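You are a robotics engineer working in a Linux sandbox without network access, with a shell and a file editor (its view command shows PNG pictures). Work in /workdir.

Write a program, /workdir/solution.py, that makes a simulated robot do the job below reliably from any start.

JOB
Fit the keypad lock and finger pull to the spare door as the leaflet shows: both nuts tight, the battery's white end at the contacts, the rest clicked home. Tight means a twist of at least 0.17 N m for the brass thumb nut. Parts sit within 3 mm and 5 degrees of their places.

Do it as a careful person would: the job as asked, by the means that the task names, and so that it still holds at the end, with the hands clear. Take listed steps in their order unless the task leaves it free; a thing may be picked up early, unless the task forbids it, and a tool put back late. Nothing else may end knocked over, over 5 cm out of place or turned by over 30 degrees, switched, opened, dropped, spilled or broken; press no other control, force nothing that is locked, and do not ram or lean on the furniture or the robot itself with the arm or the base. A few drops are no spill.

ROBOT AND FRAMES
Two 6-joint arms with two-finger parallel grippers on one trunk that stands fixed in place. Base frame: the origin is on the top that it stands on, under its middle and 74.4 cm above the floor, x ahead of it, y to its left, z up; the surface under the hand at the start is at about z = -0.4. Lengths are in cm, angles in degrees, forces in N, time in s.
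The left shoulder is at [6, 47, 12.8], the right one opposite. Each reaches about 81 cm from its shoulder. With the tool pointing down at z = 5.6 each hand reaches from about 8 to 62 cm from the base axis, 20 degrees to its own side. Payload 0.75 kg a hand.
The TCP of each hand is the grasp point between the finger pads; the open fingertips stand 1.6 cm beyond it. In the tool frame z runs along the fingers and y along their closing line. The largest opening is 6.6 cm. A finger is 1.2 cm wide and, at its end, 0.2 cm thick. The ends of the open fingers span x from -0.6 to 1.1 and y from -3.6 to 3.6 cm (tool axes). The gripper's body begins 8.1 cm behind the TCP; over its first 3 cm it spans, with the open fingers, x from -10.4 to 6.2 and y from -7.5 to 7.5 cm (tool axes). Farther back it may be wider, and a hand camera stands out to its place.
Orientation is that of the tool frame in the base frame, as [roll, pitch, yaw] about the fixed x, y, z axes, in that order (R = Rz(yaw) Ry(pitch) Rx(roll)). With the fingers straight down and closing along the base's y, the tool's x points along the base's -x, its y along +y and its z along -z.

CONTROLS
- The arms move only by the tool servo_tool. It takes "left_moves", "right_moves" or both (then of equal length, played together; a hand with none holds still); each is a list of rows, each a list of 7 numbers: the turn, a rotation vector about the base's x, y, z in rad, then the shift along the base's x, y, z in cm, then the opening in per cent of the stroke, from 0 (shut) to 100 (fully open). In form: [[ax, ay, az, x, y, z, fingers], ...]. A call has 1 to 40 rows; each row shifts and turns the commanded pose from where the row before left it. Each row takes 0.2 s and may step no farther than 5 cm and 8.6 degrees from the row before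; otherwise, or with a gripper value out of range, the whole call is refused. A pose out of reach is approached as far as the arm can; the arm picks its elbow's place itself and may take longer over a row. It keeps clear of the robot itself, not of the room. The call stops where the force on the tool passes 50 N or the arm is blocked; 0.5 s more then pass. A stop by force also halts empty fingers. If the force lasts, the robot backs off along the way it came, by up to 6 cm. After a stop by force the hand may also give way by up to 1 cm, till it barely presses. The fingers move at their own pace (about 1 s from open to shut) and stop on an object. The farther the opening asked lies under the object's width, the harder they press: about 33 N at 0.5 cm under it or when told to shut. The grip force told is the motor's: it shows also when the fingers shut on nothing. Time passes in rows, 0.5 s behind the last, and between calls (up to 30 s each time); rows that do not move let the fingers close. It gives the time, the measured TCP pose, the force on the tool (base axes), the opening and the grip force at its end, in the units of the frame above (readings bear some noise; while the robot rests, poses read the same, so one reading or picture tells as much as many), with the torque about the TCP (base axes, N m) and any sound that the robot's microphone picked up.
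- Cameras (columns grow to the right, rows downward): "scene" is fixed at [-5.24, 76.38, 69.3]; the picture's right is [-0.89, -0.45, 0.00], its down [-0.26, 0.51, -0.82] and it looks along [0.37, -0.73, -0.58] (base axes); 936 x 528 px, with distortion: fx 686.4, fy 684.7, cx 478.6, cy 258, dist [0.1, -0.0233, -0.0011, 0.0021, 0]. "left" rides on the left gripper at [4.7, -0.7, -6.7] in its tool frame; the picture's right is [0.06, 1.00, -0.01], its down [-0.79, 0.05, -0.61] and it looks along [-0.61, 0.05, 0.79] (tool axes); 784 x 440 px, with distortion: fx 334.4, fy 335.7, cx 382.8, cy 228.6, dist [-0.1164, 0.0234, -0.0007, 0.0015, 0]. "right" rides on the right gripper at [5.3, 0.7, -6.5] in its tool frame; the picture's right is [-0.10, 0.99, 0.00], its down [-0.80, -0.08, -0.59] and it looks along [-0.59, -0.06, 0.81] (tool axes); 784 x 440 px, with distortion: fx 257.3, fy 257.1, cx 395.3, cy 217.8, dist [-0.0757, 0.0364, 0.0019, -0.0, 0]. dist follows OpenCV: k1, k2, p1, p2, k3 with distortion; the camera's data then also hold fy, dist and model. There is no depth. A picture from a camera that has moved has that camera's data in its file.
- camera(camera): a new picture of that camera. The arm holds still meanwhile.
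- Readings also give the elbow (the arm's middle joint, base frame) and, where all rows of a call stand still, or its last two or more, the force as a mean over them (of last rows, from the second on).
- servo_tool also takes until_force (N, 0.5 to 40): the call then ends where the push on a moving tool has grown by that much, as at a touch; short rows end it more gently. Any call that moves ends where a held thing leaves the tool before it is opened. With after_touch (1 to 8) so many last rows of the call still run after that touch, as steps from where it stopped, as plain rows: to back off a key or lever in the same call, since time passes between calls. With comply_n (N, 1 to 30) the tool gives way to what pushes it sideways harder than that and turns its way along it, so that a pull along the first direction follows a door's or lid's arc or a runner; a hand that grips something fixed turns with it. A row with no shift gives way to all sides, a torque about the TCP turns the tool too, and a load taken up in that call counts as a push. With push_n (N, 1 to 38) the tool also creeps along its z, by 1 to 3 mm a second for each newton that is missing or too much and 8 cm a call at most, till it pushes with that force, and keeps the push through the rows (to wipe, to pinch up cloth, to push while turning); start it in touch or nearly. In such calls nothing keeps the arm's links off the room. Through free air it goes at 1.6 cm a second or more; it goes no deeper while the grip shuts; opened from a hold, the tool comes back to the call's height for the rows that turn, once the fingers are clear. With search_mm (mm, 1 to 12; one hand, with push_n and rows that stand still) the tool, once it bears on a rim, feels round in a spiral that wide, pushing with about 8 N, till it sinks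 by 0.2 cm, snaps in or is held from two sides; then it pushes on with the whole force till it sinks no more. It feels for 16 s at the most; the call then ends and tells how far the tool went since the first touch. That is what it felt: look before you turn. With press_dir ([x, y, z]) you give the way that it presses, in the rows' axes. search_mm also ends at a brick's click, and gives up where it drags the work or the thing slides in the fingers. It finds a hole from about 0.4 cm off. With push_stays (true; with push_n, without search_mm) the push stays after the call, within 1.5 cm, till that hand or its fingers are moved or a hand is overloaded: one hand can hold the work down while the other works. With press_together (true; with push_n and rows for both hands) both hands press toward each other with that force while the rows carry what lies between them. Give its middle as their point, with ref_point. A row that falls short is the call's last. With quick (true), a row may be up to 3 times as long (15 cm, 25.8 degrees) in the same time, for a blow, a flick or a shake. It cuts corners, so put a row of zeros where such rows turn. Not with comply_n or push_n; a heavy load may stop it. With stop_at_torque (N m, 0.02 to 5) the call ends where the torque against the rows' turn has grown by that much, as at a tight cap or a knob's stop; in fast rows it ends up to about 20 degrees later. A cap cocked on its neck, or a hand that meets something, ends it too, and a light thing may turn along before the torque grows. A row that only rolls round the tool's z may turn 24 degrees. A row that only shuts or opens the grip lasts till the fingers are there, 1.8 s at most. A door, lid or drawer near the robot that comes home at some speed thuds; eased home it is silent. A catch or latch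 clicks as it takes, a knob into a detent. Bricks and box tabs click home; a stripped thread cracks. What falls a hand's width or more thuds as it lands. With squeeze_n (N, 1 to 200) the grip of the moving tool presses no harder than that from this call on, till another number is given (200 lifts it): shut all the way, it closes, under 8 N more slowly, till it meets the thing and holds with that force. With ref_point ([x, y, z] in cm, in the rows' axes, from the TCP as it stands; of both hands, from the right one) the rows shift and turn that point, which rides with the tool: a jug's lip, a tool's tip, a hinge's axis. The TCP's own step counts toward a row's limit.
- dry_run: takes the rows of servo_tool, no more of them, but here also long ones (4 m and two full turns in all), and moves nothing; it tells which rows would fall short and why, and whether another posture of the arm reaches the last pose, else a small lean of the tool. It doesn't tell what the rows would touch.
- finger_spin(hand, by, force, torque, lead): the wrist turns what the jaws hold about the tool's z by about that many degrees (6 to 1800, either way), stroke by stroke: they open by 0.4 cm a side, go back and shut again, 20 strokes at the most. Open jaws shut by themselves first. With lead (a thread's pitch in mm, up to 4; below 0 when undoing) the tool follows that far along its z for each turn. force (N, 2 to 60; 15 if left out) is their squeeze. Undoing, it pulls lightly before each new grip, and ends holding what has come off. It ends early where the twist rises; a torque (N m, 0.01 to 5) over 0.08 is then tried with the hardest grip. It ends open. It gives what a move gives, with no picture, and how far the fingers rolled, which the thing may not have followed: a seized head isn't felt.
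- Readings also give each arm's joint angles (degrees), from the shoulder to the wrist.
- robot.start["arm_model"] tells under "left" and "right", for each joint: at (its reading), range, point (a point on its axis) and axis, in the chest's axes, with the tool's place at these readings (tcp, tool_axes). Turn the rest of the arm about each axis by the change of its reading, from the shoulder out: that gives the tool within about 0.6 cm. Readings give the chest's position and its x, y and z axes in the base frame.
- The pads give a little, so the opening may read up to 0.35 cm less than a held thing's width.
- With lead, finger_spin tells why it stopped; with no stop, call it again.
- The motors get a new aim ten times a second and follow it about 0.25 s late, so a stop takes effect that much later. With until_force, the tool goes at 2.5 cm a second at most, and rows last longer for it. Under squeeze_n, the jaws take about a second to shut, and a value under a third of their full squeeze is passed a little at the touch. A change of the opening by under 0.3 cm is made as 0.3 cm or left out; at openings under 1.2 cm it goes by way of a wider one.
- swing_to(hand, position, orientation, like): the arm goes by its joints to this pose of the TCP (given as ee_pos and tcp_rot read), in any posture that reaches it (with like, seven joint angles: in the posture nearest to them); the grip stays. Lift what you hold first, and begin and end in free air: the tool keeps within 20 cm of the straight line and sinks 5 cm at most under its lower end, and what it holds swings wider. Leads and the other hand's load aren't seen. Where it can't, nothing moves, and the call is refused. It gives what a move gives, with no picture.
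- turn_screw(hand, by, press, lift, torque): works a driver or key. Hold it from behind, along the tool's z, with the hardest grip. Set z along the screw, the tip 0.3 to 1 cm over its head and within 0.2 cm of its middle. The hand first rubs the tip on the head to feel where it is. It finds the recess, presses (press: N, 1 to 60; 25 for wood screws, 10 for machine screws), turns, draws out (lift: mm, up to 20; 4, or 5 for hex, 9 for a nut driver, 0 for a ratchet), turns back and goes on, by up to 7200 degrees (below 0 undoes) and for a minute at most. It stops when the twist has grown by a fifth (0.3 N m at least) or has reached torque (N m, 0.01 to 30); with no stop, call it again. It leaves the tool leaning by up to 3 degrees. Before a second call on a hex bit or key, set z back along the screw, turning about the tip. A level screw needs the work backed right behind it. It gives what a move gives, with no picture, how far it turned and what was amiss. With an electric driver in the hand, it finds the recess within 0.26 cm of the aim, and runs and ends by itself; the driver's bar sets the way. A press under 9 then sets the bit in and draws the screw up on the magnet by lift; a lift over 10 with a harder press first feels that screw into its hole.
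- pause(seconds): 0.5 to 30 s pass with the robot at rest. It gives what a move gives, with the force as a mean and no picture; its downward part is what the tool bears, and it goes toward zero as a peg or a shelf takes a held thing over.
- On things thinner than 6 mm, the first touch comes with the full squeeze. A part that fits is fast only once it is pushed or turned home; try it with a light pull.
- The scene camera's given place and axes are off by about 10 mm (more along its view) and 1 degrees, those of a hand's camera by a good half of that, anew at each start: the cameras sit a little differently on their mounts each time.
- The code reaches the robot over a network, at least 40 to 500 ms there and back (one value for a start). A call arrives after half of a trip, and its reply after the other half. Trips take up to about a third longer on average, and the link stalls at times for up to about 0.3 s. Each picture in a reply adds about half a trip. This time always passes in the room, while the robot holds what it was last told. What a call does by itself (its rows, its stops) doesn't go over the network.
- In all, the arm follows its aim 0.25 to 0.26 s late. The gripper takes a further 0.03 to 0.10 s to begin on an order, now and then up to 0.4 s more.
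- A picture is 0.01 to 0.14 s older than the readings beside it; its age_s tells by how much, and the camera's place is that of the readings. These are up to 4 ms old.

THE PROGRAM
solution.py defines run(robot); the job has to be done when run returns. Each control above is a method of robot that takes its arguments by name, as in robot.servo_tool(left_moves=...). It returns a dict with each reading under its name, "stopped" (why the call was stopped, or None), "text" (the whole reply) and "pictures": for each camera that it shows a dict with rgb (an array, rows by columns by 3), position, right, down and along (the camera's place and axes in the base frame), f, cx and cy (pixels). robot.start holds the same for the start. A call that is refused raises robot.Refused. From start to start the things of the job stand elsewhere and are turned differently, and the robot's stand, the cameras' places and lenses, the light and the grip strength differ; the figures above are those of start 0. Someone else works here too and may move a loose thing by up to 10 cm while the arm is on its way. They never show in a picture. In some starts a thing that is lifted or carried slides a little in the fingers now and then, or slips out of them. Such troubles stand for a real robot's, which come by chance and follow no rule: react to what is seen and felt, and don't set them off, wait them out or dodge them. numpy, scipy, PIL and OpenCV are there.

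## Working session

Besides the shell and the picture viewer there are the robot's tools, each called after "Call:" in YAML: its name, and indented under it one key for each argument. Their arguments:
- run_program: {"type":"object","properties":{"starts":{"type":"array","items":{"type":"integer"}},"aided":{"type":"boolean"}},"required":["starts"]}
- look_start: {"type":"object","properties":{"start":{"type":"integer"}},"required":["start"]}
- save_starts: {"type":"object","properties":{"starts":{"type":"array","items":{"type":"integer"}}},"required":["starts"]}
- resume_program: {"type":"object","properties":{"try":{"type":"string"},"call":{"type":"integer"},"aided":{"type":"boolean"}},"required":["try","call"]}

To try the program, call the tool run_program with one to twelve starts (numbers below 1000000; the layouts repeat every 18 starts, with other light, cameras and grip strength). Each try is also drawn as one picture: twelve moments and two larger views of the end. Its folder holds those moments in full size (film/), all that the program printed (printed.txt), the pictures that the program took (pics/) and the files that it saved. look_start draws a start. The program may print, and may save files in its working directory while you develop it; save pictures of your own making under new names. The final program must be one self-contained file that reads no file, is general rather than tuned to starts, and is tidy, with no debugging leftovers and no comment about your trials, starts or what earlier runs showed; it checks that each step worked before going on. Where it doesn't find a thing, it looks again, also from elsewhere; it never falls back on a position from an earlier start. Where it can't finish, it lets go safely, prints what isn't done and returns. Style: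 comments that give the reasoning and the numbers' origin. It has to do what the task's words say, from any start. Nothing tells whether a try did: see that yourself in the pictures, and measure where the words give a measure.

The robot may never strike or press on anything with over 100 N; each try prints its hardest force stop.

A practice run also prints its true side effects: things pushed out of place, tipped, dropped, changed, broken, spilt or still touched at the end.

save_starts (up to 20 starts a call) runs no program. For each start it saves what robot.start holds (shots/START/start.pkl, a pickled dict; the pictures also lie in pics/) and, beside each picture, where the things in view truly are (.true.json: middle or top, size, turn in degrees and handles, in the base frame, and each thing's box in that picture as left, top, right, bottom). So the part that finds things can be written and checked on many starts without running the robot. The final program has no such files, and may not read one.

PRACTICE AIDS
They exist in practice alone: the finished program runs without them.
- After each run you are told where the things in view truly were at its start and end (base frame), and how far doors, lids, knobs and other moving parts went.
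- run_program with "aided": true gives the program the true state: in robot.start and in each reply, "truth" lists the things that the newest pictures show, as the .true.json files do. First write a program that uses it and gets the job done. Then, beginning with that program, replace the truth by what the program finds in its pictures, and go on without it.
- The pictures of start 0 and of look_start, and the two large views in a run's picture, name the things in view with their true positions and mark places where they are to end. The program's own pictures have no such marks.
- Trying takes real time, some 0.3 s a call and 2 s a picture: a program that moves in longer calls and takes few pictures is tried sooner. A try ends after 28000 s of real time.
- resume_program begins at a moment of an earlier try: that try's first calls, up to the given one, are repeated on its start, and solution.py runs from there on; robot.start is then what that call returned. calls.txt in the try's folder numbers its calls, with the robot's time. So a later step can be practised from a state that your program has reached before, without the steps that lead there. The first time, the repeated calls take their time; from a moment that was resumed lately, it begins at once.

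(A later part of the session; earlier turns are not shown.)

```bash
cd /workdir && wc -l src/*.py dev/*.py && cat src/a_geom.py && cat src/b_shapes.py
```

```text
   136 src/a_geom.py
   239 src/b_shapes.py
   219 src/c_vision.py
   213 src/d_world.py
   179 src/e_motion.py
   135 src/f_plan.py
   249 src/g_hands.py
   189 src/h_job.py
     8 dev/build.py
    42 dev/dims.py
    14 dev/e1.py
    24 dev/e2.py
    14 dev/e3.py
    31 dev/e4.py
     8 dev/ed.py
    34 dev/hook.py
    28 dev/kin0.py
    17 dev/layouts.py
    56 dev/lib.py
   135 dev/meas.py
    17 dev/mont.py
    11 dev/ov.py
    15 dev/t1.py
    32 dev/t10.py
    10 dev/t11.py
    19 dev/t12.py
    18 dev/t13.py
     8 dev/t14.py
    11 dev/t15.py
    12 dev/t16.py
    13 dev/t17.py
     6 dev/t18.py
    28 dev/t2.py
    29 dev/t3.py
    16 dev/t4.py
    20 dev/t5.py
    25 dev/t6.py
     6 dev/t7.py
    33 dev/t8.py
    32 dev/t9.py
    36 dev/x0.py
  2367 total
import re
from functools import lru_cache, partial
from itertools import accumulate, product
from typing import NamedTuple

import cv2
import numpy as np
from scipy.linalg import block_diag
from scipy.ndimage import gaussian_filter1d
from scipy.spatial.transform import Rotation

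# ------------------------------------------------------------------------------------------
# Poses: 4 x 4 matrices in cm. A small change of pose is a twist (turn in rad, shift in cm).
# ------------------------------------------------------------------------------------------

DEG = np.pi / 180
UP = np.array([0.0, 0.0, 1.0])


def rot(vector):
    return cv2.Rodrigues(np.asarray(vector, float))[0]


def rotvec(matrix):
    return Rotation.from_matrix(matrix).as_rotvec()


def pose(rotation, position):
    out = np.eye(4)
    out[:3, :3], out[:3, 3] = rotation, position
    return out


def at(x=0.0, y=0.0, z=0.0, yaw=0.0):
    """A level pose."""
    c, s = np.cos(yaw), np.sin(yaw)
    return np.array([[c, -s, 0, x], [s, c, 0, y], [0, 0, 1, z], [0, 0, 0, 1.0]])


def inv(T):
    return pose(T[:3, :3].T, -T[:3, :3].T @ T[:3, 3])


def place(T, points):
    return np.asarray(points) @ T[:3, :3].T + T[:3, 3]


def yaw_of(T):
    return np.arctan2(T[1, 0], T[0, 0])


def wrap(angle, period=2 * np.pi):
    return (angle + period / 2) % period - period / 2


def from_twist(twist):
    return pose(rot(twist[:3]), twist[3:6])


def to_twist(T):
    return np.r_[rotvec(T[:3, :3]), T[:3, 3]]


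def adjoint(T):
    """Takes a twist given in the frame T into the frame that T is given in."""
    out = np.zeros((6, 6))
    out[:3, :3] = out[3:, 3:] = T[:3, :3]
    x, y, z = T[:3, 3]
    out[3:, :3] = np.array([[0, -z, y], [z, 0, -x], [-y, x, 0]]) @ T[:3, :3]
    return out


def norm(vectors):
    return np.linalg.norm(vectors, axis=-1)


def unit(vectors):
    return vectors / np.maximum(norm(vectors), 1e-9)[..., None]


# ------------------------------------------------------------------------------------------
# The arm. The lengths are those of robot.start["arm_model"], with its fixed third joint left
# out: waist, shoulder, elbow, forearm roll, wrist pitch, wrist roll.
# ------------------------------------------------------------------------------------------

SIDE = {"left": 1, "right": -1}
SHOULDER = {hand: np.array([6.0, 47.0 * side, 12.8]) for hand, side in SIDE.items()}
UPPER_ARM = np.array([5.955, 0.0, 30.0])
FOREARM, HAND = 30.0, 19.97
JOINT_LOW = np.array([-175, -104, 2, -175, -105, -175]) * DEG
JOINT_HIGH = np.array([175, 70, 178, 175, 126, 175]) * DEG
FLANGE_TO_TOOL = np.array([[0, 0, 1], [0, 1, 0], [-1, 0, 0.0]])
DOWN = pose(np.diag([-1.0, 1, -1]), [0, 0, 0])  # fingers down, the camera looking along +x


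def forward(hand, q):
    """The tool's pose, the six joint axes and a point on each axis."""
    side = SIDE[hand]
    waist = rot([0, 0, -side * q[0]])
    upper = waist @ rot([0, q[1], 0])
    fore = upper @ rot([0, q[2] - np.pi / 2, 0]) @ rot([-side * q[3], 0, 0])
    flange = fore @ rot([0, q[4], 0]) @ rot([-side * q[5], 0, 0])
    shoulder = SHOULDER[hand]
    elbow = shoulder + upper @ UPPER_ARM
    wrist = elbow + FOREARM * fore[:, 0]
    axes = np.array([-side * UP, waist[:, 1], waist[:, 1],
                     -side * fore[:, 0], fore[:, 1], -side * flange[:, 0]])
    points = np.array([shoulder, shoulder, elbow, wrist, wrist, wrist])
    return pose(flange @ FLANGE_TO_TOOL, wrist + HAND * flange[:, 0]), axes, points


def jacobian(hand, q):
    """The tool's twist, in its own frame, for a turn of each joint."""
    tool, axes, points = forward(hand, q)
    R = tool[:3, :3]
    return np.hstack([axes @ R, np.cross(axes, tool[:3, 3] - points) @ R]).T


def inverse(hand, tool):
    """Joint angles with the elbow up and the wrist bent down; None beyond the arm's length."""
    side = SIDE[hand]
    reach = tool[:3, 3] - HAND * tool[:3, 2] - SHOULDER[hand]
    upper, span = norm(UPPER_ARM), norm(reach)
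    if not 1.0 < span < upper + FOREARM:
        return None
    heading = np.arctan2(reach[1], reach[0])
    crook = np.arctan2(UPPER_ARM[0], UPPER_ARM[2])
    shoulder = (np.arctan2(norm(reach[:2]), reach[2]) - crook
                - np.arccos((upper**2 + span**2 - FOREARM**2) / (2 * upper * span)))
    elbow = np.pi + crook - np.arccos((upper**2 + FOREARM**2 - span**2) / (2 * upper * FOREARM))
    fore = rot([0, 0, heading]) @ rot([0, shoulder + elbow - np.pi / 2, 0])
    M = fore.T @ tool[:3, :3] @ FLANGE_TO_TOOL.T
    return np.array([-side * heading, shoulder, elbow, -side * np.arctan2(M[1, 0], -M[2, 0]),
                     np.arccos(np.clip(M[0, 0], -1, 1)), -side * np.arctan2(M[0, 1], M[0, 2])])


# ------------------------------------------------------------------------------------------
# Shapes. Every thing is a few upright convex prisms. Its edges are rows of
# [point (3), tangent (3), outward direction (3), shade, length, stretch]: the picture is more
# of that shade inside the edge than outside, and a stretch is one straight side or one circle.
# ------------------------------------------------------------------------------------------

DARK, LIGHT, BLUE, BRASS, RED, GREEN, ANY = range(7)
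# Mixes of red, green and blue. Those of the colours are nought on greys, so shadows drop out.
SHADES = np.array([[-1 / 3] * 3, [1 / 3] * 3, [-1, 0, 1], [0.5, 0.5, -1], [1, -1, 0],
                   [-0.8, 1, -0.2], [0, 0, 0]], np.float32)


def rect(length, width, x=0.0, y=0.0):
    return np.array([[1, -1], [1, 1], [-1, 1], [-1, -1]]) * [length / 2, width / 2] + [x, y]


def disc(diameter, x=0.0, y=0.0, sides=24):
    """A polygon whose sides touch the circle."""
    angles = (np.arange(sides) + 0.5) * 2 * np.pi / sides
    return np.c_[np.cos(angles), np.sin(angles)] * diameter / 2 / np.cos(np.pi / sides) + [x, y]


def walls(polygon):
    """The sides of an anticlockwise polygon and their outward normals."""
    sides = np.roll(polygon, -1, axis=0) - polygon
    return sides, unit(sides[:, ::-1] * [1, -1])


def line(start, end, outward, shade, step=0.3):
    start, end = np.asarray(start, float), np.asarray(end, float)
    length = norm(end - start)
    count = max(1, int(length / step + 0.437))
    rows = np.empty((count, 12))
    rows[:, :3] = start + np.outer((np.arange(count) + 1) / (count + 1), end - start)
    rows[:, 3:] = *((end - start) / length), *outward, shade, length / (count + 1), 0
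    rows[0, 11] = 1
    return rows


def rim(polygon, height, shade, step=0.3, keep=None):
    """The edges round a polygon; each side may lie at a height of its own."""
    sides, normals = walls(polygon)
    heights = np.broadcast_to(height, len(polygon))
    keep = np.ones(len(polygon), bool) if keep is None else np.asarray(keep, bool)
    if len(polygon) > 8:
        zeros = np.zeros(len(polygon))
        rows = np.c_[polygon + sides / 2, heights, unit(sides), zeros, normals, zeros,
                     zeros + shade, norm(sides), zeros][keep]
        rows[::6, 11] = 1
        return rows
    return np.vstack([np.empty((0, 12))] + [
        line([*corner, z], [*(corner + side), z], [*normal, 0], shade, step)
        for corner, side, normal, z, kept in zip(polygon, sides, normals, heights, keep) if kept])


def facing(polygon, eye):
    return ((eye[:2] - polygon) * walls(polygon)[1]).sum(1) > 0


def silhouette(polygon, low, high, eye, shade, step=0.3, foot=True):
    """The outline of a prism seen from above and aside."""
    front = facing(polygon, eye)
    normals = walls(polygon)[1]
    rows = [rim(polygon, np.where(front, low, high), shade, step, foot | ~front)]
    for i in np.flatnonzero(front != np.roll(front, 1)):
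        outward = [*(normals[i] + normals[i - 1]), 0]
        rows.append(line([*polygon[i], low], [*polygon[i], high], outward, shade, step))
    return np.vstack(rows)


def floor_seen(polygon, low, high, eye, shade):
    """The outline of what shows of a pit's floor: near walls by their top, far ones by the foot."""
    near = facing(polygon, eye)
    rows = rim(polygon, np.where(near, high, low), shade)
    rays = rows[:, :3] - eye
    normals = walls(polygon)[1]
    keep = np.ones(len(rows), bool)
    for z in (low, high):
        hits = eye[:2] + rays[:, :2] * ((z - eye[2]) / rays[:, 2:])
        keep &= (hits @ normals.T - (polygon * normals).sum(1)).max(1) < 0.01
    return rows[keep]


def hidden(points, eye, solids, margin=-0.03):
    """Which points lie behind one of the prisms (polygon, low, high), grown by the margin."""
    out = np.zeros(len(points), bool)
    for polygon, low, high in solids:
        normals = walls(polygon)[1]
        faces = np.vstack([np.c_[normals, np.zeros(len(normals))], UP, -UP])
        room = np.r_[(polygon * normals).sum(1), high, -low] + margin - faces @ eye
        rate = (points - eye) @ faces.T + 1e-12
        crossing = room / rate
        enter = np.where(rate < 0, crossing, 0).max(1)
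        leave = np.where(rate > 0, crossing, 1).min(1)
        out |= np.maximum(enter, 0) < np.minimum(leave, 1)
    return out


# The sizes below are the kit's, measured from many close pictures. A part's frame has its origin
# in the middle of its underside and x along its length, toward the end that goes away from the
# robot on the leaflet. Of each: solids; face, the height of its most telling edges; period, the
# turn after which it looks the same; cell, the grain in cm at which it is sought.


class Door:
    """The origin is the middle of the slot, on the top face; the lock goes on the +y side."""
    name, face, period, cell = "door", 0.0, 2 * np.pi, 0.5
    HEIGHT, THICK, LOCK_Y, STUD_X, STUD_TOP = 3.8, 1.8, 7.4, 6.62, 2.0
    leaf, slot, label = rect(36, 37.05, 0, -5.025), rect(9.36, 2.35), rect(5.24, 7.46, 10, -11.52)
    clamps = [(rect(2.4, 3.8, x, 14.6), 0, 0.38) for x in (-13, 13)]
    blocks = [(rect(2.4, 2.9, x, 15.05), -4, 0) for x in (-13, 13)]
    battens = [(rect(3.6, 44, x, -5), -4, -1.8) for x in (-13, 13)]
    hinges = [(rect(5, 0.6, x, -23.85), -1.3, -0.3) for x in (-12, 12)]
    studs = [(rect(0.6, 0.6, x, 7.4), 0, 2.0) for x in (-STUD_X, STUD_X)]
    solids = [(leaf, -THICK, 0)] + clamps + blocks + battens + hinges + studs

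    def edges(self, eye):
        rows = [rim(self.slot, 0, DARK, 0.4), rim(self.label, 0, LIGHT, 0.5),
                rim(self.leaf, 0, ANY, 1.2)]
        rows += [rim(top, high, DARK, 0.5, ~facing(top, eye)) for top, _, high in self.clamps]
        rows = np.vstack(rows)
        return rows[~hidden(rows[:, :3], eye, self.clamps + self.blocks)]


class Pull:
    name, face, period, cell = "finger pull", 2.0, np.pi, 0.25
    flange, body = (rect(10.2, 3.16), 1.65, 2.0), (rect(9.3, 2.2), 0, 1.65)
    solids = [flange, body]

    def edges(self, eye):
        rows = np.vstack([silhouette(*self.flange, eye, BLUE), silhouette(*self.body, eye, BLUE),
                          rim(rect(8.66, 1.8), 2.0, DARK)])
        return rows[~hidden(rows[:, :3], eye, [self.flange])]


class Plate:
    name, face, period, cell = "lock plate", 1.3, 2 * np.pi, 0.2
    TOP, FRAME_X, SPINDLE_X = 1.0, 1.83, -3.43
    body, frame = (rect(16.8, 5.04), 0, TOP), (rect(5.58, 3.36, FRAME_X), TOP, 1.57)
    contacts = (rect(0.3, 2.1, 4.42), TOP, 2.4)
    spindle = (rect(0.69, 0.69, SPINDLE_X), TOP, 4.38)
    solids = [(rect(17.4, 5.6), 0, 0.2), body, frame, contacts, spindle]

    def edges(self, eye):
        rows = np.vstack([silhouette(*self.frame, eye, DARK), silhouette(*self.spindle, eye, BRASS),
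                          floor_seen(rect(4.98, 2.77, self.FRAME_X), self.TOP, 1.57, eye, LIGHT),
                          rim(self.body[0], self.TOP, ANY, 0.7)]
                         + [rim(disc(0.75, side * Door.STUD_X, 0, 12), self.TOP, DARK)
                            for side in (-1, 1)])
        return rows[~hidden(rows[:, :3], eye, [self.contacts, self.spindle])]


class Nut:
    name, face, period, cell = "thumb nut", 1.3, 0.0, 0.15
    solids = [(disc(2.5), 0, 1.4)]
    knurl = (disc(2.42, sides=37), 0.25, 1.33)

    def edges(self, eye):
        return np.vstack([silhouette(*self.knurl, eye, BRASS), rim(disc(0.65), 1.4, DARK)])


class Battery:
    """A green block with a white band on top at its +x end, and two terminals beyond that."""
    name, face, period, cell = "battery", 1.75, 2 * np.pi, 0.2
    BAND = 0.8
    body = (rect(4.45, 2.6, -0.175), 0, 1.75)
    solids = [body]

    def edges(self, eye):
        rows = silhouette(*self.body, eye, GREEN, 0.2)
        rows = rows[rows[:, 0] < np.where(rows[:, 2] > 1.7, self.BAND, 2.0)]
        return np.vstack([rows, rim(rect(1.1, 2.5, 1.5), 1.75, LIGHT, 0.15, (1, 1, 0, 1)),
                          line([self.BAND, -1.2, 1.75], [self.BAND, 1.2, 1.75], [1, 0, 0], GREEN)])


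class Cover:
    name, face, period, cell = "keypad cover", 3.0, 2 * np.pi, 0.25
    TOP = 2.9
    body = (rect(17.4, 5.56), 0, TOP)
    solids = [body]
    marks = np.vstack([rim(rect(1.425, 1.224, 1.273 + 1.862 * i, 1.561 * j), 3.045, LIGHT, 0.7)
                       for i in range(4) for j in (-1, 0, 1)]
                      + [rim(disc(1.38, -3.45), TOP, ANY)])

    def edges(self, eye):
        return np.vstack([self.marks, silhouette(*self.body, eye, DARK, 0.4)])


class Knob:
    """The keyway runs along x."""
    name, face, period, cell = "knob", 2.5, np.pi, 0.1
    solids = [(disc(3.1), 0, 2.5)]

    def edges(self, eye):
        return np.vstack([silhouette(*self.solids[0], eye, ANY, 0.5, foot=False),
                          rim(disc(3.04), 2.5, ANY, keep=facing(disc(3.04), eye)),
                          rim(rect(0.86, 0.25), 2.5, DARK, 0.08)])


class Key:
    """Only its red bow shows, in the stand as in the knob."""
    name, face, period, cell = "key", 3.0, np.pi, 0.15
    solids = [(rect(2.3, 0.55), 1.77, 3.85)]

    def edges(self, eye):
        return silhouette(*self.solids[0], eye, RED, 0.15)


class Stand:
    name, face, period, cell = "key stand", 1.8, np.pi / 2, 0.2
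    KEY_FOOT = 0.7
    solids = [(rect(4.4, 4.4), 0, 1.8)]

    def edges(self, eye):
        return silhouette(*self.solids[0], eye, BRASS)


DOOR, PULL, PLATE, NUT, BATTERY = Door(), Pull(), Plate(), Nut(), Battery()
COVER, KNOB, KEY, STAND = Cover(), Knob(), Key(), Stand()

TIP = 1.58  # the fingertips' z in the tool frame
# Corners of one finger: x, y outward from its pad, z.
FINGER = np.array([[-0.15, -0.02, 1.6], [0.9, -0.02, 1.6], [-0.15, 0.3, 1.6], [0.9, 0.3, 1.6],
                   [1.4, 0.2, -0.9], [1.4, 1.5, -0.9], [-1.7, 0.4, -2.4], [-1.7, 2.0, -2.4],
                   [2.1, 0.6, -4], [2.1, 3.8, -4], [-3.6, 0.9, -8], [-3.6, 3.8, -8]])


def finger_edges(width):
    rows = []
    for side in (1, -1):
        tip_a, tip_b, back, flank, front = (
            np.array([[-0.13, -0.01, 1.55], [0.85, 0, 1.57], [-1.59, 0.396, -2.4],
                      [0.85, 0.172, 1.57], [1.33, 1.271, -0.9]]) + [0, width / 2, 0]) * [1, side, 1]
        rows += [line(tip_a, tip_b, [0, -side, 1], DARK, 0.12),
                 line(tip_a, back, [-1, -side, 0], DARK, 0.2),
                 line(flank, front, [1, 0, 0], DARK, 0.2)]
    return np.vstack(rows)
```

```bash
cd /workdir && cat src/e_motion.py
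```

```text
# ------------------------------------------------------------------------------------------
# Moving. Rows are relative and friction holds each joint up to a degree off its aim, so every
# move starts from the reading and is checked by the reading. Poses here are the tool's true ones.
# ------------------------------------------------------------------------------------------

STROKE = 6.6
# A joint that is nudged sticks and then jumps; one that comes the same way each time, slowing
# down, stops alike to a tenth of a degree. The run-up is about twice each joint's dead band.
RUN_UP = np.array([2.0, -4.0, -3.0, 1.8, 1.8, 2.2]) * DEG
RUN_UP_COURSE = (0.5, 1, 1, 0.6, 0.38, 0.25, 0.17, 0.1, 0.05, 0, 0)
STIFFNESS = np.array([65, 238, 238, 73, 72, 20]) * 100.0  # N cm for each rad off a joint's aim


class Setback(Exception):
    """A step went wrong, or cannot be done as things stand."""


class Arm:
    def __init__(self, robot, world, hand):
        self.robot, self.world, self.hand = robot, world, hand
        self.opening = STROKE
        self.held = self.grip = None  # the shape in the fingers and its pose in the tool's frame
        self.read(robot.start)
        self.aim = self.reading  # the commanded pose, reckoned since the hand was last free
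        self.heard = ""
        picture = robot.start["pictures"].get(hand) or robot.camera(camera=hand)["pictures"][hand]
        axes = np.column_stack([picture["right"], picture["down"], picture["along"]])
        self.stated_mount = inv(self.reading) @ pose(rot(rotvec(axes)), picture["position"])

    def read(self, reply):
        hand, self.reply = self.hand, reply
        turn = Rotation.from_euler("xyz", reply[hand + "_tcp_rot"], degrees=True).as_matrix()
        self.width = reply[hand + "_gripper_width"]
        self.force = np.array(reply.get(hand + "_mean force", reply[hand + "_wrist_force"]))
        # Joints and pose come rounded; taken together they are finer than either.
        q = np.delete(reply[hand + "_joint angles"], 2) * DEG
        miss = to_twist(inv(forward(hand, q)[0]) @ pose(turn, reply[hand + "_ee_pos"]))
        grain = np.array([0.03 * DEG] * 3 + [0.008] * 3)
        table = np.vstack([jacobian(hand, q) / grain[:, None], np.eye(6) / (0.05 * DEG)])
        self.q = q + np.linalg.lstsq(table, np.r_[miss / grain, np.zeros(6)], rcond=None)[0]
        self.reading = forward(hand, self.q)[0]

    @property
    def tool(self):
        return self.world.tool(self.hand, self.q)

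    def joints(self, tool):
        q = self.world.joints(self.hand, tool)
        if q is None:
            raise Setback(f"the {self.hand} arm cannot reach {tool[:3, 3].round()}")
        return q

    def rows(self, poses, longest=(8 * DEG, 4.5)):
        opening = float(np.clip(100 * self.opening / STROKE, 0, 100))
        rows = []
        for before, after in zip(poses, poses[1:]):
            step = np.r_[rotvec(after[:3, :3] @ before[:3, :3].T), after[:3, 3] - before[:3, 3]]
            parts = int(max(norm(step.reshape(2, 3)) / longest)) + 1
            rows += [[*(step / parts).tolist(), opening]] * parts
        return rows

    def can_reach(self, tool):
        """Asks the robot whether its own body leaves room for this pose and for a run-up to it."""
        goal = self.world.joints(self.hand, tool)
        if goal is None:
            return False
        poses = self.course(self.q, goal + RUN_UP, 0)[::-5][::-1][1:]
        poses += [forward(self.hand, goal + share * RUN_UP)[0] for share in (1, -0.2)]
        rows = self.rows([self.reading] + poses, (np.pi, 100))
        text = self.robot.dry_run(**{self.hand + "_moves": rows})["text"]
        short = re.findall(r"\d+", text.partition("(")[0])
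        return "robot's body" not in text or int(short[-1]) < len(rows) - 1

    def send(self, poses, **options):
        """Shifts the arm's aim as from each of these readings to the next. Tells why it stopped."""
        rows = self.rows(poses)
        self.aim = pose(poses[-1][:3, :3] @ poses[0][:3, :3].T @ self.aim[:3, :3],
                        self.aim[:3, 3] + poses[-1][:3, 3] - poses[0][:3, 3])
        for first in range(0, len(rows), 40):
            moves = {self.hand + "_moves": rows[first:first + 40]}
            self.read(self.robot.servo_tool(**moves, **options))
            self.heard += str(self.reply.get("heard", ""))
            if self.reply["stopped"] or "out of reach" in self.reply["text"]:
                self.aim = self.reading
                return self.reply["stopped"] or "out of reach"
        return None

    def move_freely(self, poses):
        why = self.send(poses)
        self.aim = self.reading
        if why:
            raise Setback(f"the {self.hand} arm was stopped: {why}")

    def relax(self):
        """Takes the aim back to where the hand is, so that it no longer presses."""
        self.send([self.aim, self.reading, self.reading])

    def press(self, point, forces):
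        """Bears on a point of the tool with these forces in turn.

        An aim that merely lies deeper would also push outward, half as hard; so each joint is
        wound up by just the torque that the force needs.
        """
        local = np.array(forces) @ self.tool[:3, :3]
        torques = np.c_[np.cross(point, local), local] @ jacobian(self.hand, self.q)
        return self.send([self.aim] + [forward(self.hand, q)[0] for q in self.q + torques / STIFFNESS])

    def set_fingers(self, opening, **options):
        self.opening = opening
        self.send([self.reading] * 4, **options)

    def shift(self, by, step=0.5, **options):
        count = int(norm(np.array(by)) / step) + 1
        return self.send([at(*np.array(by) * share) for share in np.linspace(0, 1, count + 1)],
                         **options)

    def line(self, tool, step=1.5):
        goal = forward(self.hand, self.joints(tool))[0]
        twist = to_twist(inv(self.reading) @ goal)
        count = int(max(norm(twist[3:]), norm(twist[:3]) / (4 * DEG)) / step) + 1
        self.move_freely([self.reading @ from_twist(twist * share)
                          for share in np.linspace(0, 1, count + 1)])

    def within_reach(self, reading):
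        """The same pose, drawn in toward the shoulder as far as the arm's length asks."""
        wrist = reading[:3, 3] - HAND * reading[:3, 2] - SHOULDER[self.hand]
        excess = norm(wrist[:2]) - np.sqrt(max(60.2**2 - wrist[2]**2, 1))
        return at(*(-max(excess, 0) * unit(wrist[:2]))) @ reading

    def rise(self, height, step=1.0):
        """Straight up until the TCP is at least at this height."""
        for _ in range(5):
            missing = height - self.tool[2, 3]
            if missing < 0.1:
                return
            lifts = np.linspace(0, missing + 0.8, int(missing / step) + 3)
            self.send([self.within_reach(at(z=lift) @ self.reading) for lift in lifts])
        raise Setback(f"the {self.hand} hand is held down")

    def course(self, start, end, height):
        """Readings from one posture to another by the joints, with the TCP no lower than height."""
        ends = [forward(self.hand, q)[0] for q in (start, end)]
        count = int(max(norm(ends[1][:3, 3] - ends[0][:3, 3]) / 2.5,
                        abs(end - start).max() / (6 * DEG))) + 3
        heights = [max(height, self.world.tool(self.hand, q)[2, 3]) for q in (start, end)]
        out = []
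        for share in (1 - np.cos(np.linspace(0, np.pi, count + 1))) / 2:
            q = start + share * (end - start)
            lift = np.interp(share, (0, 1), heights) - self.world.tool(self.hand, q)[2, 3]
            out.append(self.within_reach(at(z=lift) @ forward(self.hand, q)[0]))
        return out

    def settle(self, tool, miss_of, tries):
        """Repeats a run-up from above until miss_of(the tool's pose) is under 1; tells that miss."""
        goal = self.joints(tool)
        run_up = RUN_UP * [1, 1, -1 if goal[2] < 25 * DEG else 1, 1, 1, 1]  # keep the elbow bent
        aim, biases = self.q, []
        for _ in range(tries):
            # The first landing tells what to allow for; later ones are averaged against scatter.
            before, aim = aim, goal - (np.mean(biases[1:] or biases, axis=0) if biases else 0)
            course = [before] + [aim + run_up * share for share in RUN_UP_COURSE]
            self.move_freely([forward(self.hand, q)[0] for q in course])
            biases.append(self.q - aim)
            if miss_of(self.tool) < 1:
                break
        LOG("   settle", len(biases), round(miss_of(self.tool), 2))  # dev
        return miss_of(self.tool)

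    def view(self):
        self.read(self.robot.pause(seconds=0.5))  # the joints creep a little after a move
        picture = self.robot.camera(camera=self.hand)["pictures"][self.hand]
        holding = [(self.held, self.grip)] if self.held else []
        view = View(self.hand, picture, self.q, self.width, holding)
        if self.hand in self.world.mounts:
            view.blot_fingers(self.world.mounts[self.hand])
        VIEW(view)  # dev
        return view
```

```bash
cd /workdir && cat src/g_hands.py src/h_job.py
```

```text
# ------------------------------------------------------------------------------------------
# Handling: looking, travelling, taking and putting down.
# ------------------------------------------------------------------------------------------

PARK = (28, 38, 30, 0)
# For the left hand, mirrored for the right: x, y, z, turn, opening. Together these show the
# bench on that side and the door, and the fingers at several openings.
SURVEY = ((28, 38, 30, 0, 0), (42, 30, 30, 0, 0), (30, 26, 30, -60, STROKE), (26, 16, 28, -15, 4),
          (16, 24, 30, -40, STROKE), (2, 24, 30, 0, 2), (32, 38, 28, -90, 0), (24, 30, 30, 45, 0))
KIT = (COVER, PULL, PLATE, STAND, BATTERY, NUT, NUT, KNOB)  # the plainest to see come first


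class Hands:
    def __init__(self, robot):
        self.world = World()
        self.arms = {hand: Arm(robot, self.world, hand) for hand in SIDE}
        self.fitted = []  # the spots of the parts that are on the door for good
        _D.job = self  # dev

    def go_high(self, arm, x, y, z, turn):
        side = SIDE[arm.hand]
        self.travel(arm, at(x, y * side, z, turn * side * DEG) @ DOWN)

    def park(self, arm):
        if norm(arm.tool[:3, 3] * [1, SIDE[arm.hand], 1] - PARK[:3]) > 6:
            self.go_high(arm, *PARK)

    def make_way_for(self, arm):
        """The arms do not keep clear of each other by themselves."""
        for other in self.arms.values():
            if other is not arm:
                self.park(other)

    def travel(self, arm, tool):
        """Up, across and down. It crosses as low as is clear, so a slipping part falls little."""
        room, goal = Room(self.world), arm.joints(tool)
        points = hand_points(max(arm.opening, arm.width))
        if arm.held:
            points = np.vstack([points, place(arm.grip, shape_points(arm.held))])
        lowest = min(arm.tool[2, 3], tool[2, 3])
        inward = inverse(arm.hand, at(24, 26 * SIDE[arm.hand], 16, -45 * DEG * SIDE[arm.hand]) @ DOWN)
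        error = arm.tool @ inv(arm.reading)
        best = -np.inf, None, None
        for stops, height in product(([goal], [inward, goal]), np.arange(lowest, max(lowest, 20) + 1, 1.5)):
            course = [reading for start, end in zip([arm.q] + stops, stops)
                      for reading in arm.course(start, end, height)]
            gap = min(room.gap(place(error @ reading, points)) for reading in course[1:-1])
            if gap > best[0] + 0.2:
                best = gap, height, course
            if gap > 2.5:
                break
        _, height, course = best
        if best[0] < 1: LOG("   tight travel", best[0], height)  # dev
        arm.rise(height - 0.5)
        arm.move_freely([arm.reading] + course[1:])
        if miss(tool, [1.5] * 3, 3 * DEG, arm.tool) > 1:
            arm.line(tool)

    def overview(self, arm):
        self.make_way_for(arm)
        views = []
        for *where, opening in SURVEY:
            self.go_high(arm, *where)
            if abs(opening - arm.opening) > 0.1:
                arm.set_fingers(opening)
            views.append(arm.view())
        return views

    def survey(self):
        world, views = self.world, []
        for arm in self.arms.values():
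            self.park(arm)
        for hand, arm in self.arms.items():
            own = self.overview(arm)
            fit = find_mount([view for view in own if view.width > 1.5], arm.stated_mount)
            if fit.share < 0.6:
                raise Setback(f"the {hand} camera does not show its fingers")
            world.mounts[hand] = inv(fit.pose)
            for view in own:
                view.blot_fingers(world.mounts[hand])
            views += own
        if not world.find_door(views):
            raise Setback("the door was not found")
        LOG("door", world.door.value, world.bench.value[2], len(world.sightings))  # dev
        for shape in KIT:
            found = world.candidates(shape, views, world.bench.pose @ at(30), 52)
            found = [(support, T) for support, T in found if self.plausible(shape, T)]
            LOG(shape.name, [(round(s, 2), T[:2, 3]) for s, T in found[:2]], TRUTH(shape, found[0][1]))  # dev
            if found:
                world.add(shape, world.bench, found[0][1])

    def plausible(self, shape, T, ignore=()):
        """Whether a thing could lie there: within reach and not inside another."""
        middle = T[:3, 3] + 0.4 * UP
        return (min(norm(middle - shoulder) for shoulder in SHOULDER.values()) < 76
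                and Room(self.world, ignore).gap(middle[None]) > 0)

    def look(self, arm):
        """Takes a picture and learns from the held part, the door and the fitted parts in it."""
        world, view = self.world, arm.view()
        if arm.held:
            self.check_grip(arm, view)
        for spot in [world.door] + self.fitted:
            fit = world.sight(view, spot)
            if fit.share > 0.7 and fit.count > 15:
                world.record(view, spot, fit)
            if fit.count > 5 and fit.share < 0.8: LOG("   weak", spot.shape.name, fit.count, fit.share)  # dev
        world.solve(view)
        _D.views[-1]["camera"] = world.camera(view)  # dev
        return view

    def check_grip(self, arm, view):
        """Measures how the part sits in the fingers. It is freest to tip about their closing line."""
        if abs(arm.width - arm.held_width) > 0.35:
            arm.held = None
            raise Setback("the part has left the fingers")
        axes = abs(arm.grip[:3, :3].T)
        round_one = arm.held in (NUT, KNOB)
        doubt = np.r_[axes @ [1, 3, 6 if round_one else 1] * DEG, axes @ [0.2, 0.04, 0.1]]
        fit = self.world.fit(view, arm.held, arm.tool @ arm.grip, doubt, (12,) + COARSE_TO_FINE, arm.held)
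        grip = self.world.mounts[arm.hand] @ fit.pose
        LOG("   grip", fit.count, fit.share, "change", TW(inv(arm.grip) @ grip))  # dev
        if fit.share > 0.55:
            arm.grip = grip
            view.holding = [(arm.held, grip)]

    def spot_again(self, view, spot, radius):
        """Seeks a loose thing round where it was; gives its new spot, or None."""
        world, shape = self.world, spot.shape
        mates = [other for other in world.present if spot in (other, other.parent) or other is spot.parent]
        mates = [other for other in mates if other is not world.door]
        centre = spot.parent.pose @ at(*spot.value[:2], spot.guess[2], spot.value[3])
        tried = []
        for _, T in world.candidates(shape, [view], centre, radius, mates)[:4]:
            if self.plausible(shape, T, mates):
                fit = world.fit(view, shape, T, [0.7 * DEG] * 2 + [0.2, 0.5, 0.5, 0.15], own=spot)
                tried.append((fit.count * fit.share**3, fit, T))
        LOG("   again", shape.name, [(f.count, round(f.share, 2)) for _, f, _ in tried])  # dev
        _, fit, T = max(tried, key=lambda item: item[0], default=(0, None, None))
        if not fit or fit.share < 0.6 or fit.count < 20:
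            return None
        world.remove(spot)
        spot = world.add(shape, spot.parent, T, (2, 2, spot.doubt[2], 0.5))
        world.record(view, spot, fit)
        world.solve(view)
        return spot

    def options(self, spot, arm):
        """(cost, grasp) of the grasps that this arm has reach and room for."""
        T, out = spot.pose, []
        room = Room(self.world, [spot])
        for grasp in grasps(spot.shape):
            tool = T @ grasp.tool
            cost = grasp.cost + max(strain(arm.hand, tool), strain(arm.hand, tool @ at(z=-3)))
            if cost < np.inf:
                points = place(tool, hand_points(grasp.opening))
                gap = min(room.gap(points), room.gap(place(tool, BODY_POINTS)) - 1)
                if gap > 0.1:
                    out.append((cost + 6 * max(0, 0.7 - gap), grasp))
        return sorted(out, key=lambda item: item[0])

    def lookout(self, arm, tool, distance):
        """Goes back from this pose along the camera's line of sight, or as near that as it can."""
        room = Room(self.world)
        for turn, lean, back in product((0, 30, -30, 60, -60, 120, -120), (0, 10, 20, 30), (0.45, 0.2, 0)):
            T = (tool @ at(yaw=turn * DEG) @ pose(rot([0, -lean * DEG, 0]), 0)
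                 @ at(back * distance, 0, -distance))
            if (strain(arm.hand, T) < np.inf and room.gap(place(T, hand_points(STROKE))) > 1.5
                    and arm.can_reach(T)):
                self.travel(arm, T)
                return self.look(arm)
        raise Setback(f"there is no room to look at {tool[:3, 3].round()}")

    def take(self, arm, spot, grasp):
        """Takes a thing whose spot was just checked, and slides it out from under the door."""
        world, shape = self.world, spot.shape
        room = Room(world, [spot])
        # Hover with the tips just over the thing, or as much higher as the run-up needs.
        hover = 1.2 if shape is PLATE and grasp.width > 1 else 2.2
        points = hand_points(grasp.opening)
        while hover < 6:
            q = arm.joints(spot.pose @ grasp.tool @ at(z=-hover))
            if min(room.gap(place(world.tool(arm.hand, q + share * RUN_UP), points))
                   for share in (0, 0.25, 0.5, 1)) > 0.6:
                break
            hover += 0.7
        arm.opening = grasp.opening
        arm.line(spot.pose @ grasp.tool @ at(z=-hover - 1.5))
        for tolerance in (0.4, 0.1, 0.1):
            goal = spot.pose @ grasp.tool @ at(z=-hover)
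            miss_of = partial(miss, goal, [tolerance, 1.5 * tolerance, 0.5], 1.5 * DEG)
            if miss_of(arm.tool) < 1:
                break
            arm.settle(goal, miss_of, 5)
            view = self.look(arm)
            fit = world.sight(view, spot, reaches=(12,) + COARSE_TO_FINE)
            LOG("   hover", fit.count, fit.share, TW(inv(spot.pose) @ world.camera(view) @ fit.pose))  # dev
            if fit.share < 0.55:
                raise Setback(f"the {shape.name} is no longer where it was")
            world.record(view, spot, fit)
            world.solve(view)
        goal = spot.pose @ grasp.tool
        for _ in range(3):
            way = (inv(arm.tool) @ goal)[2, 3]
            if way > 0.08:
                arm.shift(goal[:3, 2] * way, 0.35)
        LOG("   at grasp", TW(inv(goal) @ arm.tool), arm.force, TRUTH(shape, spot.pose))  # dev
        if miss(goal, [0.6, 0.6, 0.4], 5 * DEG, arm.tool) > 1:
            arm.shift(-goal[:3, 2] * (hover + 3))
            raise Setback(f"the fingers did not get round the {shape.name}")
        arm.set_fingers(0)
        LOG("   shut", arm.width, TW(inv(goal) @ arm.tool), arm.force)  # dev
        if grasp.width and not -0.5 < arm.width - grasp.width < 0.45:
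            arm.set_fingers(grasp.opening)
            arm.shift(-goal[:3, 2] * (hover + 3))
            raise Setback(f"the fingers missed the {shape.name}")
        # The pads centre the thing between them, and square it to them.
        off = to_twist(inv(goal) @ arm.tool) * [0, 1, shape in (NUT, KNOB), 1, 0, 1]
        arm.held, arm.held_width = shape, arm.width
        arm.grip = inv(grasp.tool @ from_twist(off))
        world.remove(spot)

    def let_go(self, arm, spare=1.0):
        arm.held = None
        arm.set_fingers(min(arm.width + spare, STROKE))
        arm.shift(-arm.tool[:3, 2] * 2)
        arm.rise(arm.tool[2, 3] + 2.5)

    def put(self, arm, parent, T):
        """Sets the held thing down at about this pose."""
        shape = arm.held
        self.travel(arm, at(z=3) @ T @ inv(arm.grip))
        self.look(arm)
        goal = at(z=0.7) @ T @ inv(arm.grip)
        arm.settle(goal, partial(miss, goal, [0.4, 0.4, 0.4], 1.5 * DEG), 3)
        arm.shift([0, 0, T[2, 3] - (arm.tool @ arm.grip)[2, 3] - 0.3], 0.25)
        rest = arm.tool @ arm.grip
        LOG("   put", TW(inv(T) @ rest), arm.force)  # dev
        spot = self.world.add(shape, parent, at(*rest[:2, 3], T[2, 3], yaw_of(rest)))
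        self.let_go(arm, 1.4)
        return spot


def miss(goal, shift, turn, T):
    """How far a pose is from the goal, as a multiple of the tolerances along and about its axes."""
    twist = to_twist(inv(goal) @ T)
    return max(norm(twist[3:] / shift), abs(twist[:3] / turn).max())


class Job(Hands):
    def loose(self, shape):
        spots = [spot for spot in self.world.present if spot.shape is shape and spot not in self.fitted]
        if not spots:
            raise Setback(f"the {shape.name} was not found")
        return spots[-1]

    def seats(self, shape, seat):
        turns = np.arange(0, 359, shape.period / DEG or 30)
        return [seat @ at(yaw=turn * DEG) for turn in turns]

    def choose(self, spot, seat):
        """The arm and grasp to take a thing with, and whether they will also do to fit it."""
        choices = []
        for arm in self.arms.values():
            for cost, grasp in self.options(spot, arm):
                there = min(strain(arm.hand, at(z=3) @ T @ grasp.tool) for T in self.seats(spot.shape, seat)) \
                    if grasp.fits and seat is not None else np.inf
                if there < np.inf:
                    choices.append((cost + there + grasp.cost, arm, grasp, True))
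                elif spot.parent is not self.world.door or seat is None:
                    choices.append((cost + 7, arm, grasp, False))
        for _, arm, grasp, fits in sorted(choices, key=lambda choice: choice[0]):
            if arm.can_reach(spot.pose @ grasp.tool):
                return arm, grasp, fits
        raise Setback(f"no hand can get at the {spot.shape.name}")

    def relay_pose(self, arm):
        """A free place on the door that both arms reach."""
        world, room, best = self.world, Room(self.world), []
        points = shape_points(arm.held)
        for x, y, turn in product((-14, -12, -10), range(-16, 10, 2), range(0, 360, 30)):
            local = at(x, y, 0, turn * DEG)
            T = world.door.pose @ local
            cost = strain(arm.hand, at(z=3) @ T @ inv(arm.grip))
            cost += max(norm(T[:2, 3] - shoulder[:2]) for shoulder in SHOULDER.values()) / 2
            if cost < np.inf and place(local, points)[:, 0].min() > -17:
                best.append((cost, T))
        for _, T in sorted(best, key=lambda item: item[0]):
            ring = np.c_[disc(8), np.full(24, 0.15)]
            if room.gap(place(T, np.vstack([points * [1.2, 1.5, 1] + 0.1 * UP, ring]))) > 0.1:
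                return T
        raise Setback("there is no free place on the door")

    def fetch(self, shape, seat):
        """Ends with the thing in a hand that can fit it; or, without a seat, on the door."""
        world = self.world
        for _ in range(6):
            spot = self.loose(shape)
            arm, grasp, fits = self.choose(spot, seat)
            LOG(" fetch", shape.name, arm.hand, fits, spot.pose[:3, 3], TW(grasp.tool @ DOWN))  # dev
            self.make_way_for(arm)
            arm.opening = STROKE
            was = spot.pose
            view = self.lookout(arm, was @ grasp.tool, 13 if shape in (PLATE, COVER) else 8)
            spot = self.spot_again(view, spot, 2.5) or self.spot_again(view, spot, 13)
            if not spot:
                spot = self.loose(shape)
                arm.opening = 0
                spot = self.spot_again(self.lookout(arm, was @ grasp.tool, 25), spot, 13)
            if not spot:
                raise Setback(f"the {shape.name} is gone")
            if shape.period < 6:  # name its turn as before, so that the chosen grasp still holds
                turn = wrap(yaw_of(was) - yaw_of(spot.pose))
                grasp = grasp._replace(tool=at(yaw=turn - (wrap(turn, shape.period) if shape.period else 0)) @ grasp.tool)
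                was = was @ at(yaw=-turn + (wrap(turn, shape.period) if shape.period else 0))
            if miss(was, [1.5] * 3, 15 * DEG, spot.pose) > 1:
                continue
            room = Room(world, [spot])
            hand = place(spot.pose @ grasp.tool, hand_points(grasp.opening))
            if room.gap(hand) < 0.1:
                continue
            liftable = grasp.cost < 5 or shape not in (PLATE, COVER)
            slide = np.zeros(3) if shape is KEY else way_out(room, shape, spot.pose, hand, 0 if liftable else 2.5)
            if slide is None:
                raise Setback(f"the {shape.name} is trapped")
            try:
                self.take(arm, spot, grasp)
            except Setback as why:
                LOG("  !!", why)
                continue
            if slide.any():
                start = arm.tool
                arm.shift(slide + 0.5 * unit(slide), 0.6)
                LOG("   slid", slide, TW(arm.tool @ inv(start)), arm.tool[:3, 3] - start[:3, 3], arm.force)  # dev
            if not liftable:
                rest = arm.tool @ arm.grip
                world.add(shape, world.bench, at(*rest[:2, 3], spot.pose[2, 3], yaw_of(rest)))
                self.let_go(arm, 1.2 if grasp.width else -1)
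                continue
            arm.rise(arm.tool[2, 3] + 3, 0.5)
            if fits:
                return arm
            self.put(arm, world.door, self.relay_pose(arm))
            if seat is None:
                return arm
        raise Setback(f"the {shape.name} could not be taken")

    def insert(self, arm, parent, local, mouth, play):
        shape = arm.held
        local = min(self.seats(shape, local), key=lambda T: strain(arm.hand, at(z=3) @ parent.pose @ T @ inv(arm.grip)))
        off = lambda: inv(parent.pose @ local) @ arm.tool @ arm.grip
        self.travel(arm, at(z=mouth + 3) @ parent.pose @ local @ inv(arm.grip))
        self.look(arm)
        size = norm(shape_points(shape)[:, :2]).max()
        turn = np.array([1 * DEG, min(1 * DEG, 0.1 / size), min(2 * DEG, play / size)])
        for height, slack in ((1.0, 4), (0.3, 1)):
            goal = at(z=mouth + height) @ parent.pose @ local
            arm.settle(goal @ inv(arm.grip), lambda tool: miss(goal, np.array([play, play, 0.25]) * slack, turn * slack, tool @ arm.grip), 10)
            if slack > 1:
                self.look(arm)
        LOG("   hover", TW(off()), arm.force)
        arm.shift([0, 0, -0.8], 0.2)
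        LOG("   down1", TW(off()), arm.force)
        arm.shift([0, 0, -off()[2, 3] - 0.3 if off()[2, 3] < mouth - 0.25 else -0.5], 0.2)
        LOG("   down2", TW(off()), arm.force)
        self.look(arm)
        LOG("   down2", TW(off()), TRUTH(shape, arm.tool @ arm.grip))
        if off()[2, 3] > mouth - 0.25:
            arm.relax()
            arm.send([arm.reading] * 6, push_n=10, search_mm=3)
            LOG("   search", TW(off()), arm.force)
            self.look(arm)
        for f in (8, 16, 24, 32, 40)[:1 if shape in (NUT, PULL, PLATE) else 5]:
            arm.heard = ""
            arm.press([0, 0, 1], [[0, 0, -f + 4]] + [[0, 0, -f]] * 4)
            LOG("   pushed", f, TW(off()), arm.force)
            if arm.heard: break
        arm.relax()
        self.look(arm)
        LOG("   relaxed", TW(off()), TRUTH(shape, arm.tool @ arm.grip))
        if shape is NUT:
            for _ in range(4):
                arm.read(arm.robot.finger_spin(hand=arm.hand, by=1800, force=20, torque=0.25, lead=1.0))
                LOG("   spun", TW(off()), arm.force, arm.q / DEG)
                if "twist" in arm.reply["text"]:
                    break
        self.let_go(arm)
        self.inspect(arm, shape, parent, local)
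        if shape is PULL:
            arm.set_fingers(0)
            goal = parent.pose @ local @ at(0, 0, 5.5) @ pose(inv(arm.grip)[:3, :3], 0)
            self.travel(arm, at(z=2) @ goal)
            arm.settle(goal, partial(miss, goal, [0.3, 0.2, 0.5], 3 * DEG), 4)
            arm.shift([0, 0, -3.5], 0.4)
            LOG("   press0", TW(inv(parent.pose @ local) @ arm.tool @ DOWN), arm.force)
            for f in (8, 16, 24, 32, 40):
                arm.heard = ""
                arm.press([0, 0, TIP], [[0, 0, -f + 4]] + [[0, 0, -f]] * 4)
                LOG("   press", f, TW(inv(parent.pose @ local) @ arm.tool @ DOWN), arm.force)
                if arm.heard: break
            arm.relax()
            arm.rise(goal[2, 3] + 2)
            self.world.remove(self.fitted.pop())
            self.inspect(arm, shape, parent, local)
        return self.fitted[-1]

    def inspect(self, arm, shape, parent, local):
        spot = self.world.add(shape, parent, parent.pose @ local, (0.15, 0.15, 0.5, 0.05))
        self.fitted.append(spot)
        tool = at(*spot.pose[:2, 3], spot.pose[2, 3] + shape.face, yaw_of(arm.tool @ DOWN)) @ DOWN
        arm.opening = STROKE
        for distance, turn in ((6, 0), (10, 40)):
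            self.lookout(arm, tool @ at(yaw=turn * DEG * SIDE[arm.hand]), distance)
        LOG("  seated", shape.name, spot.value - spot.guess, TRUTH(shape, spot.pose))

    def fit(self, shape, parent, local, mouth, play):
        LOG("==", shape.name)
        arm = self.fetch(shape, parent.pose @ local)
        return self.insert(arm, parent, local, mouth, play)

    def run(self):
        self.survey()
        door = self.world.door
        self.fit(PULL, door, at(z=-1.65), 1.65, 0.06)
        plate = self.fit(PLATE, door, at(0, 7.4), 2.0, 0.06)
        for side in (-1, 1):
            self.fit(NUT, door, at(side * 6.62, 7.4, 1.0), 1.0, 0.05)
        self.fit(BATTERY, plate, at(1.83, 0, 1.0), 0.57, 0.06)
        self.fit(COVER, plate, at(z=0.2), 1.7, 0.06)
        knob = self.fit(KNOB, plate, at(-3.43, 0, 3.1), 1.3, 0.05)
        self.fetch(STAND, None)
        stand = self.loose(STAND)
        self.world.add(KEY, stand, stand.pose @ at(z=0.7), (0.5, 0.5, 0.05, 2))
        self.fit(KEY, knob, at(z=1.3), 1.2, 0.04)


def run(robot):
    Job(robot).run()
```

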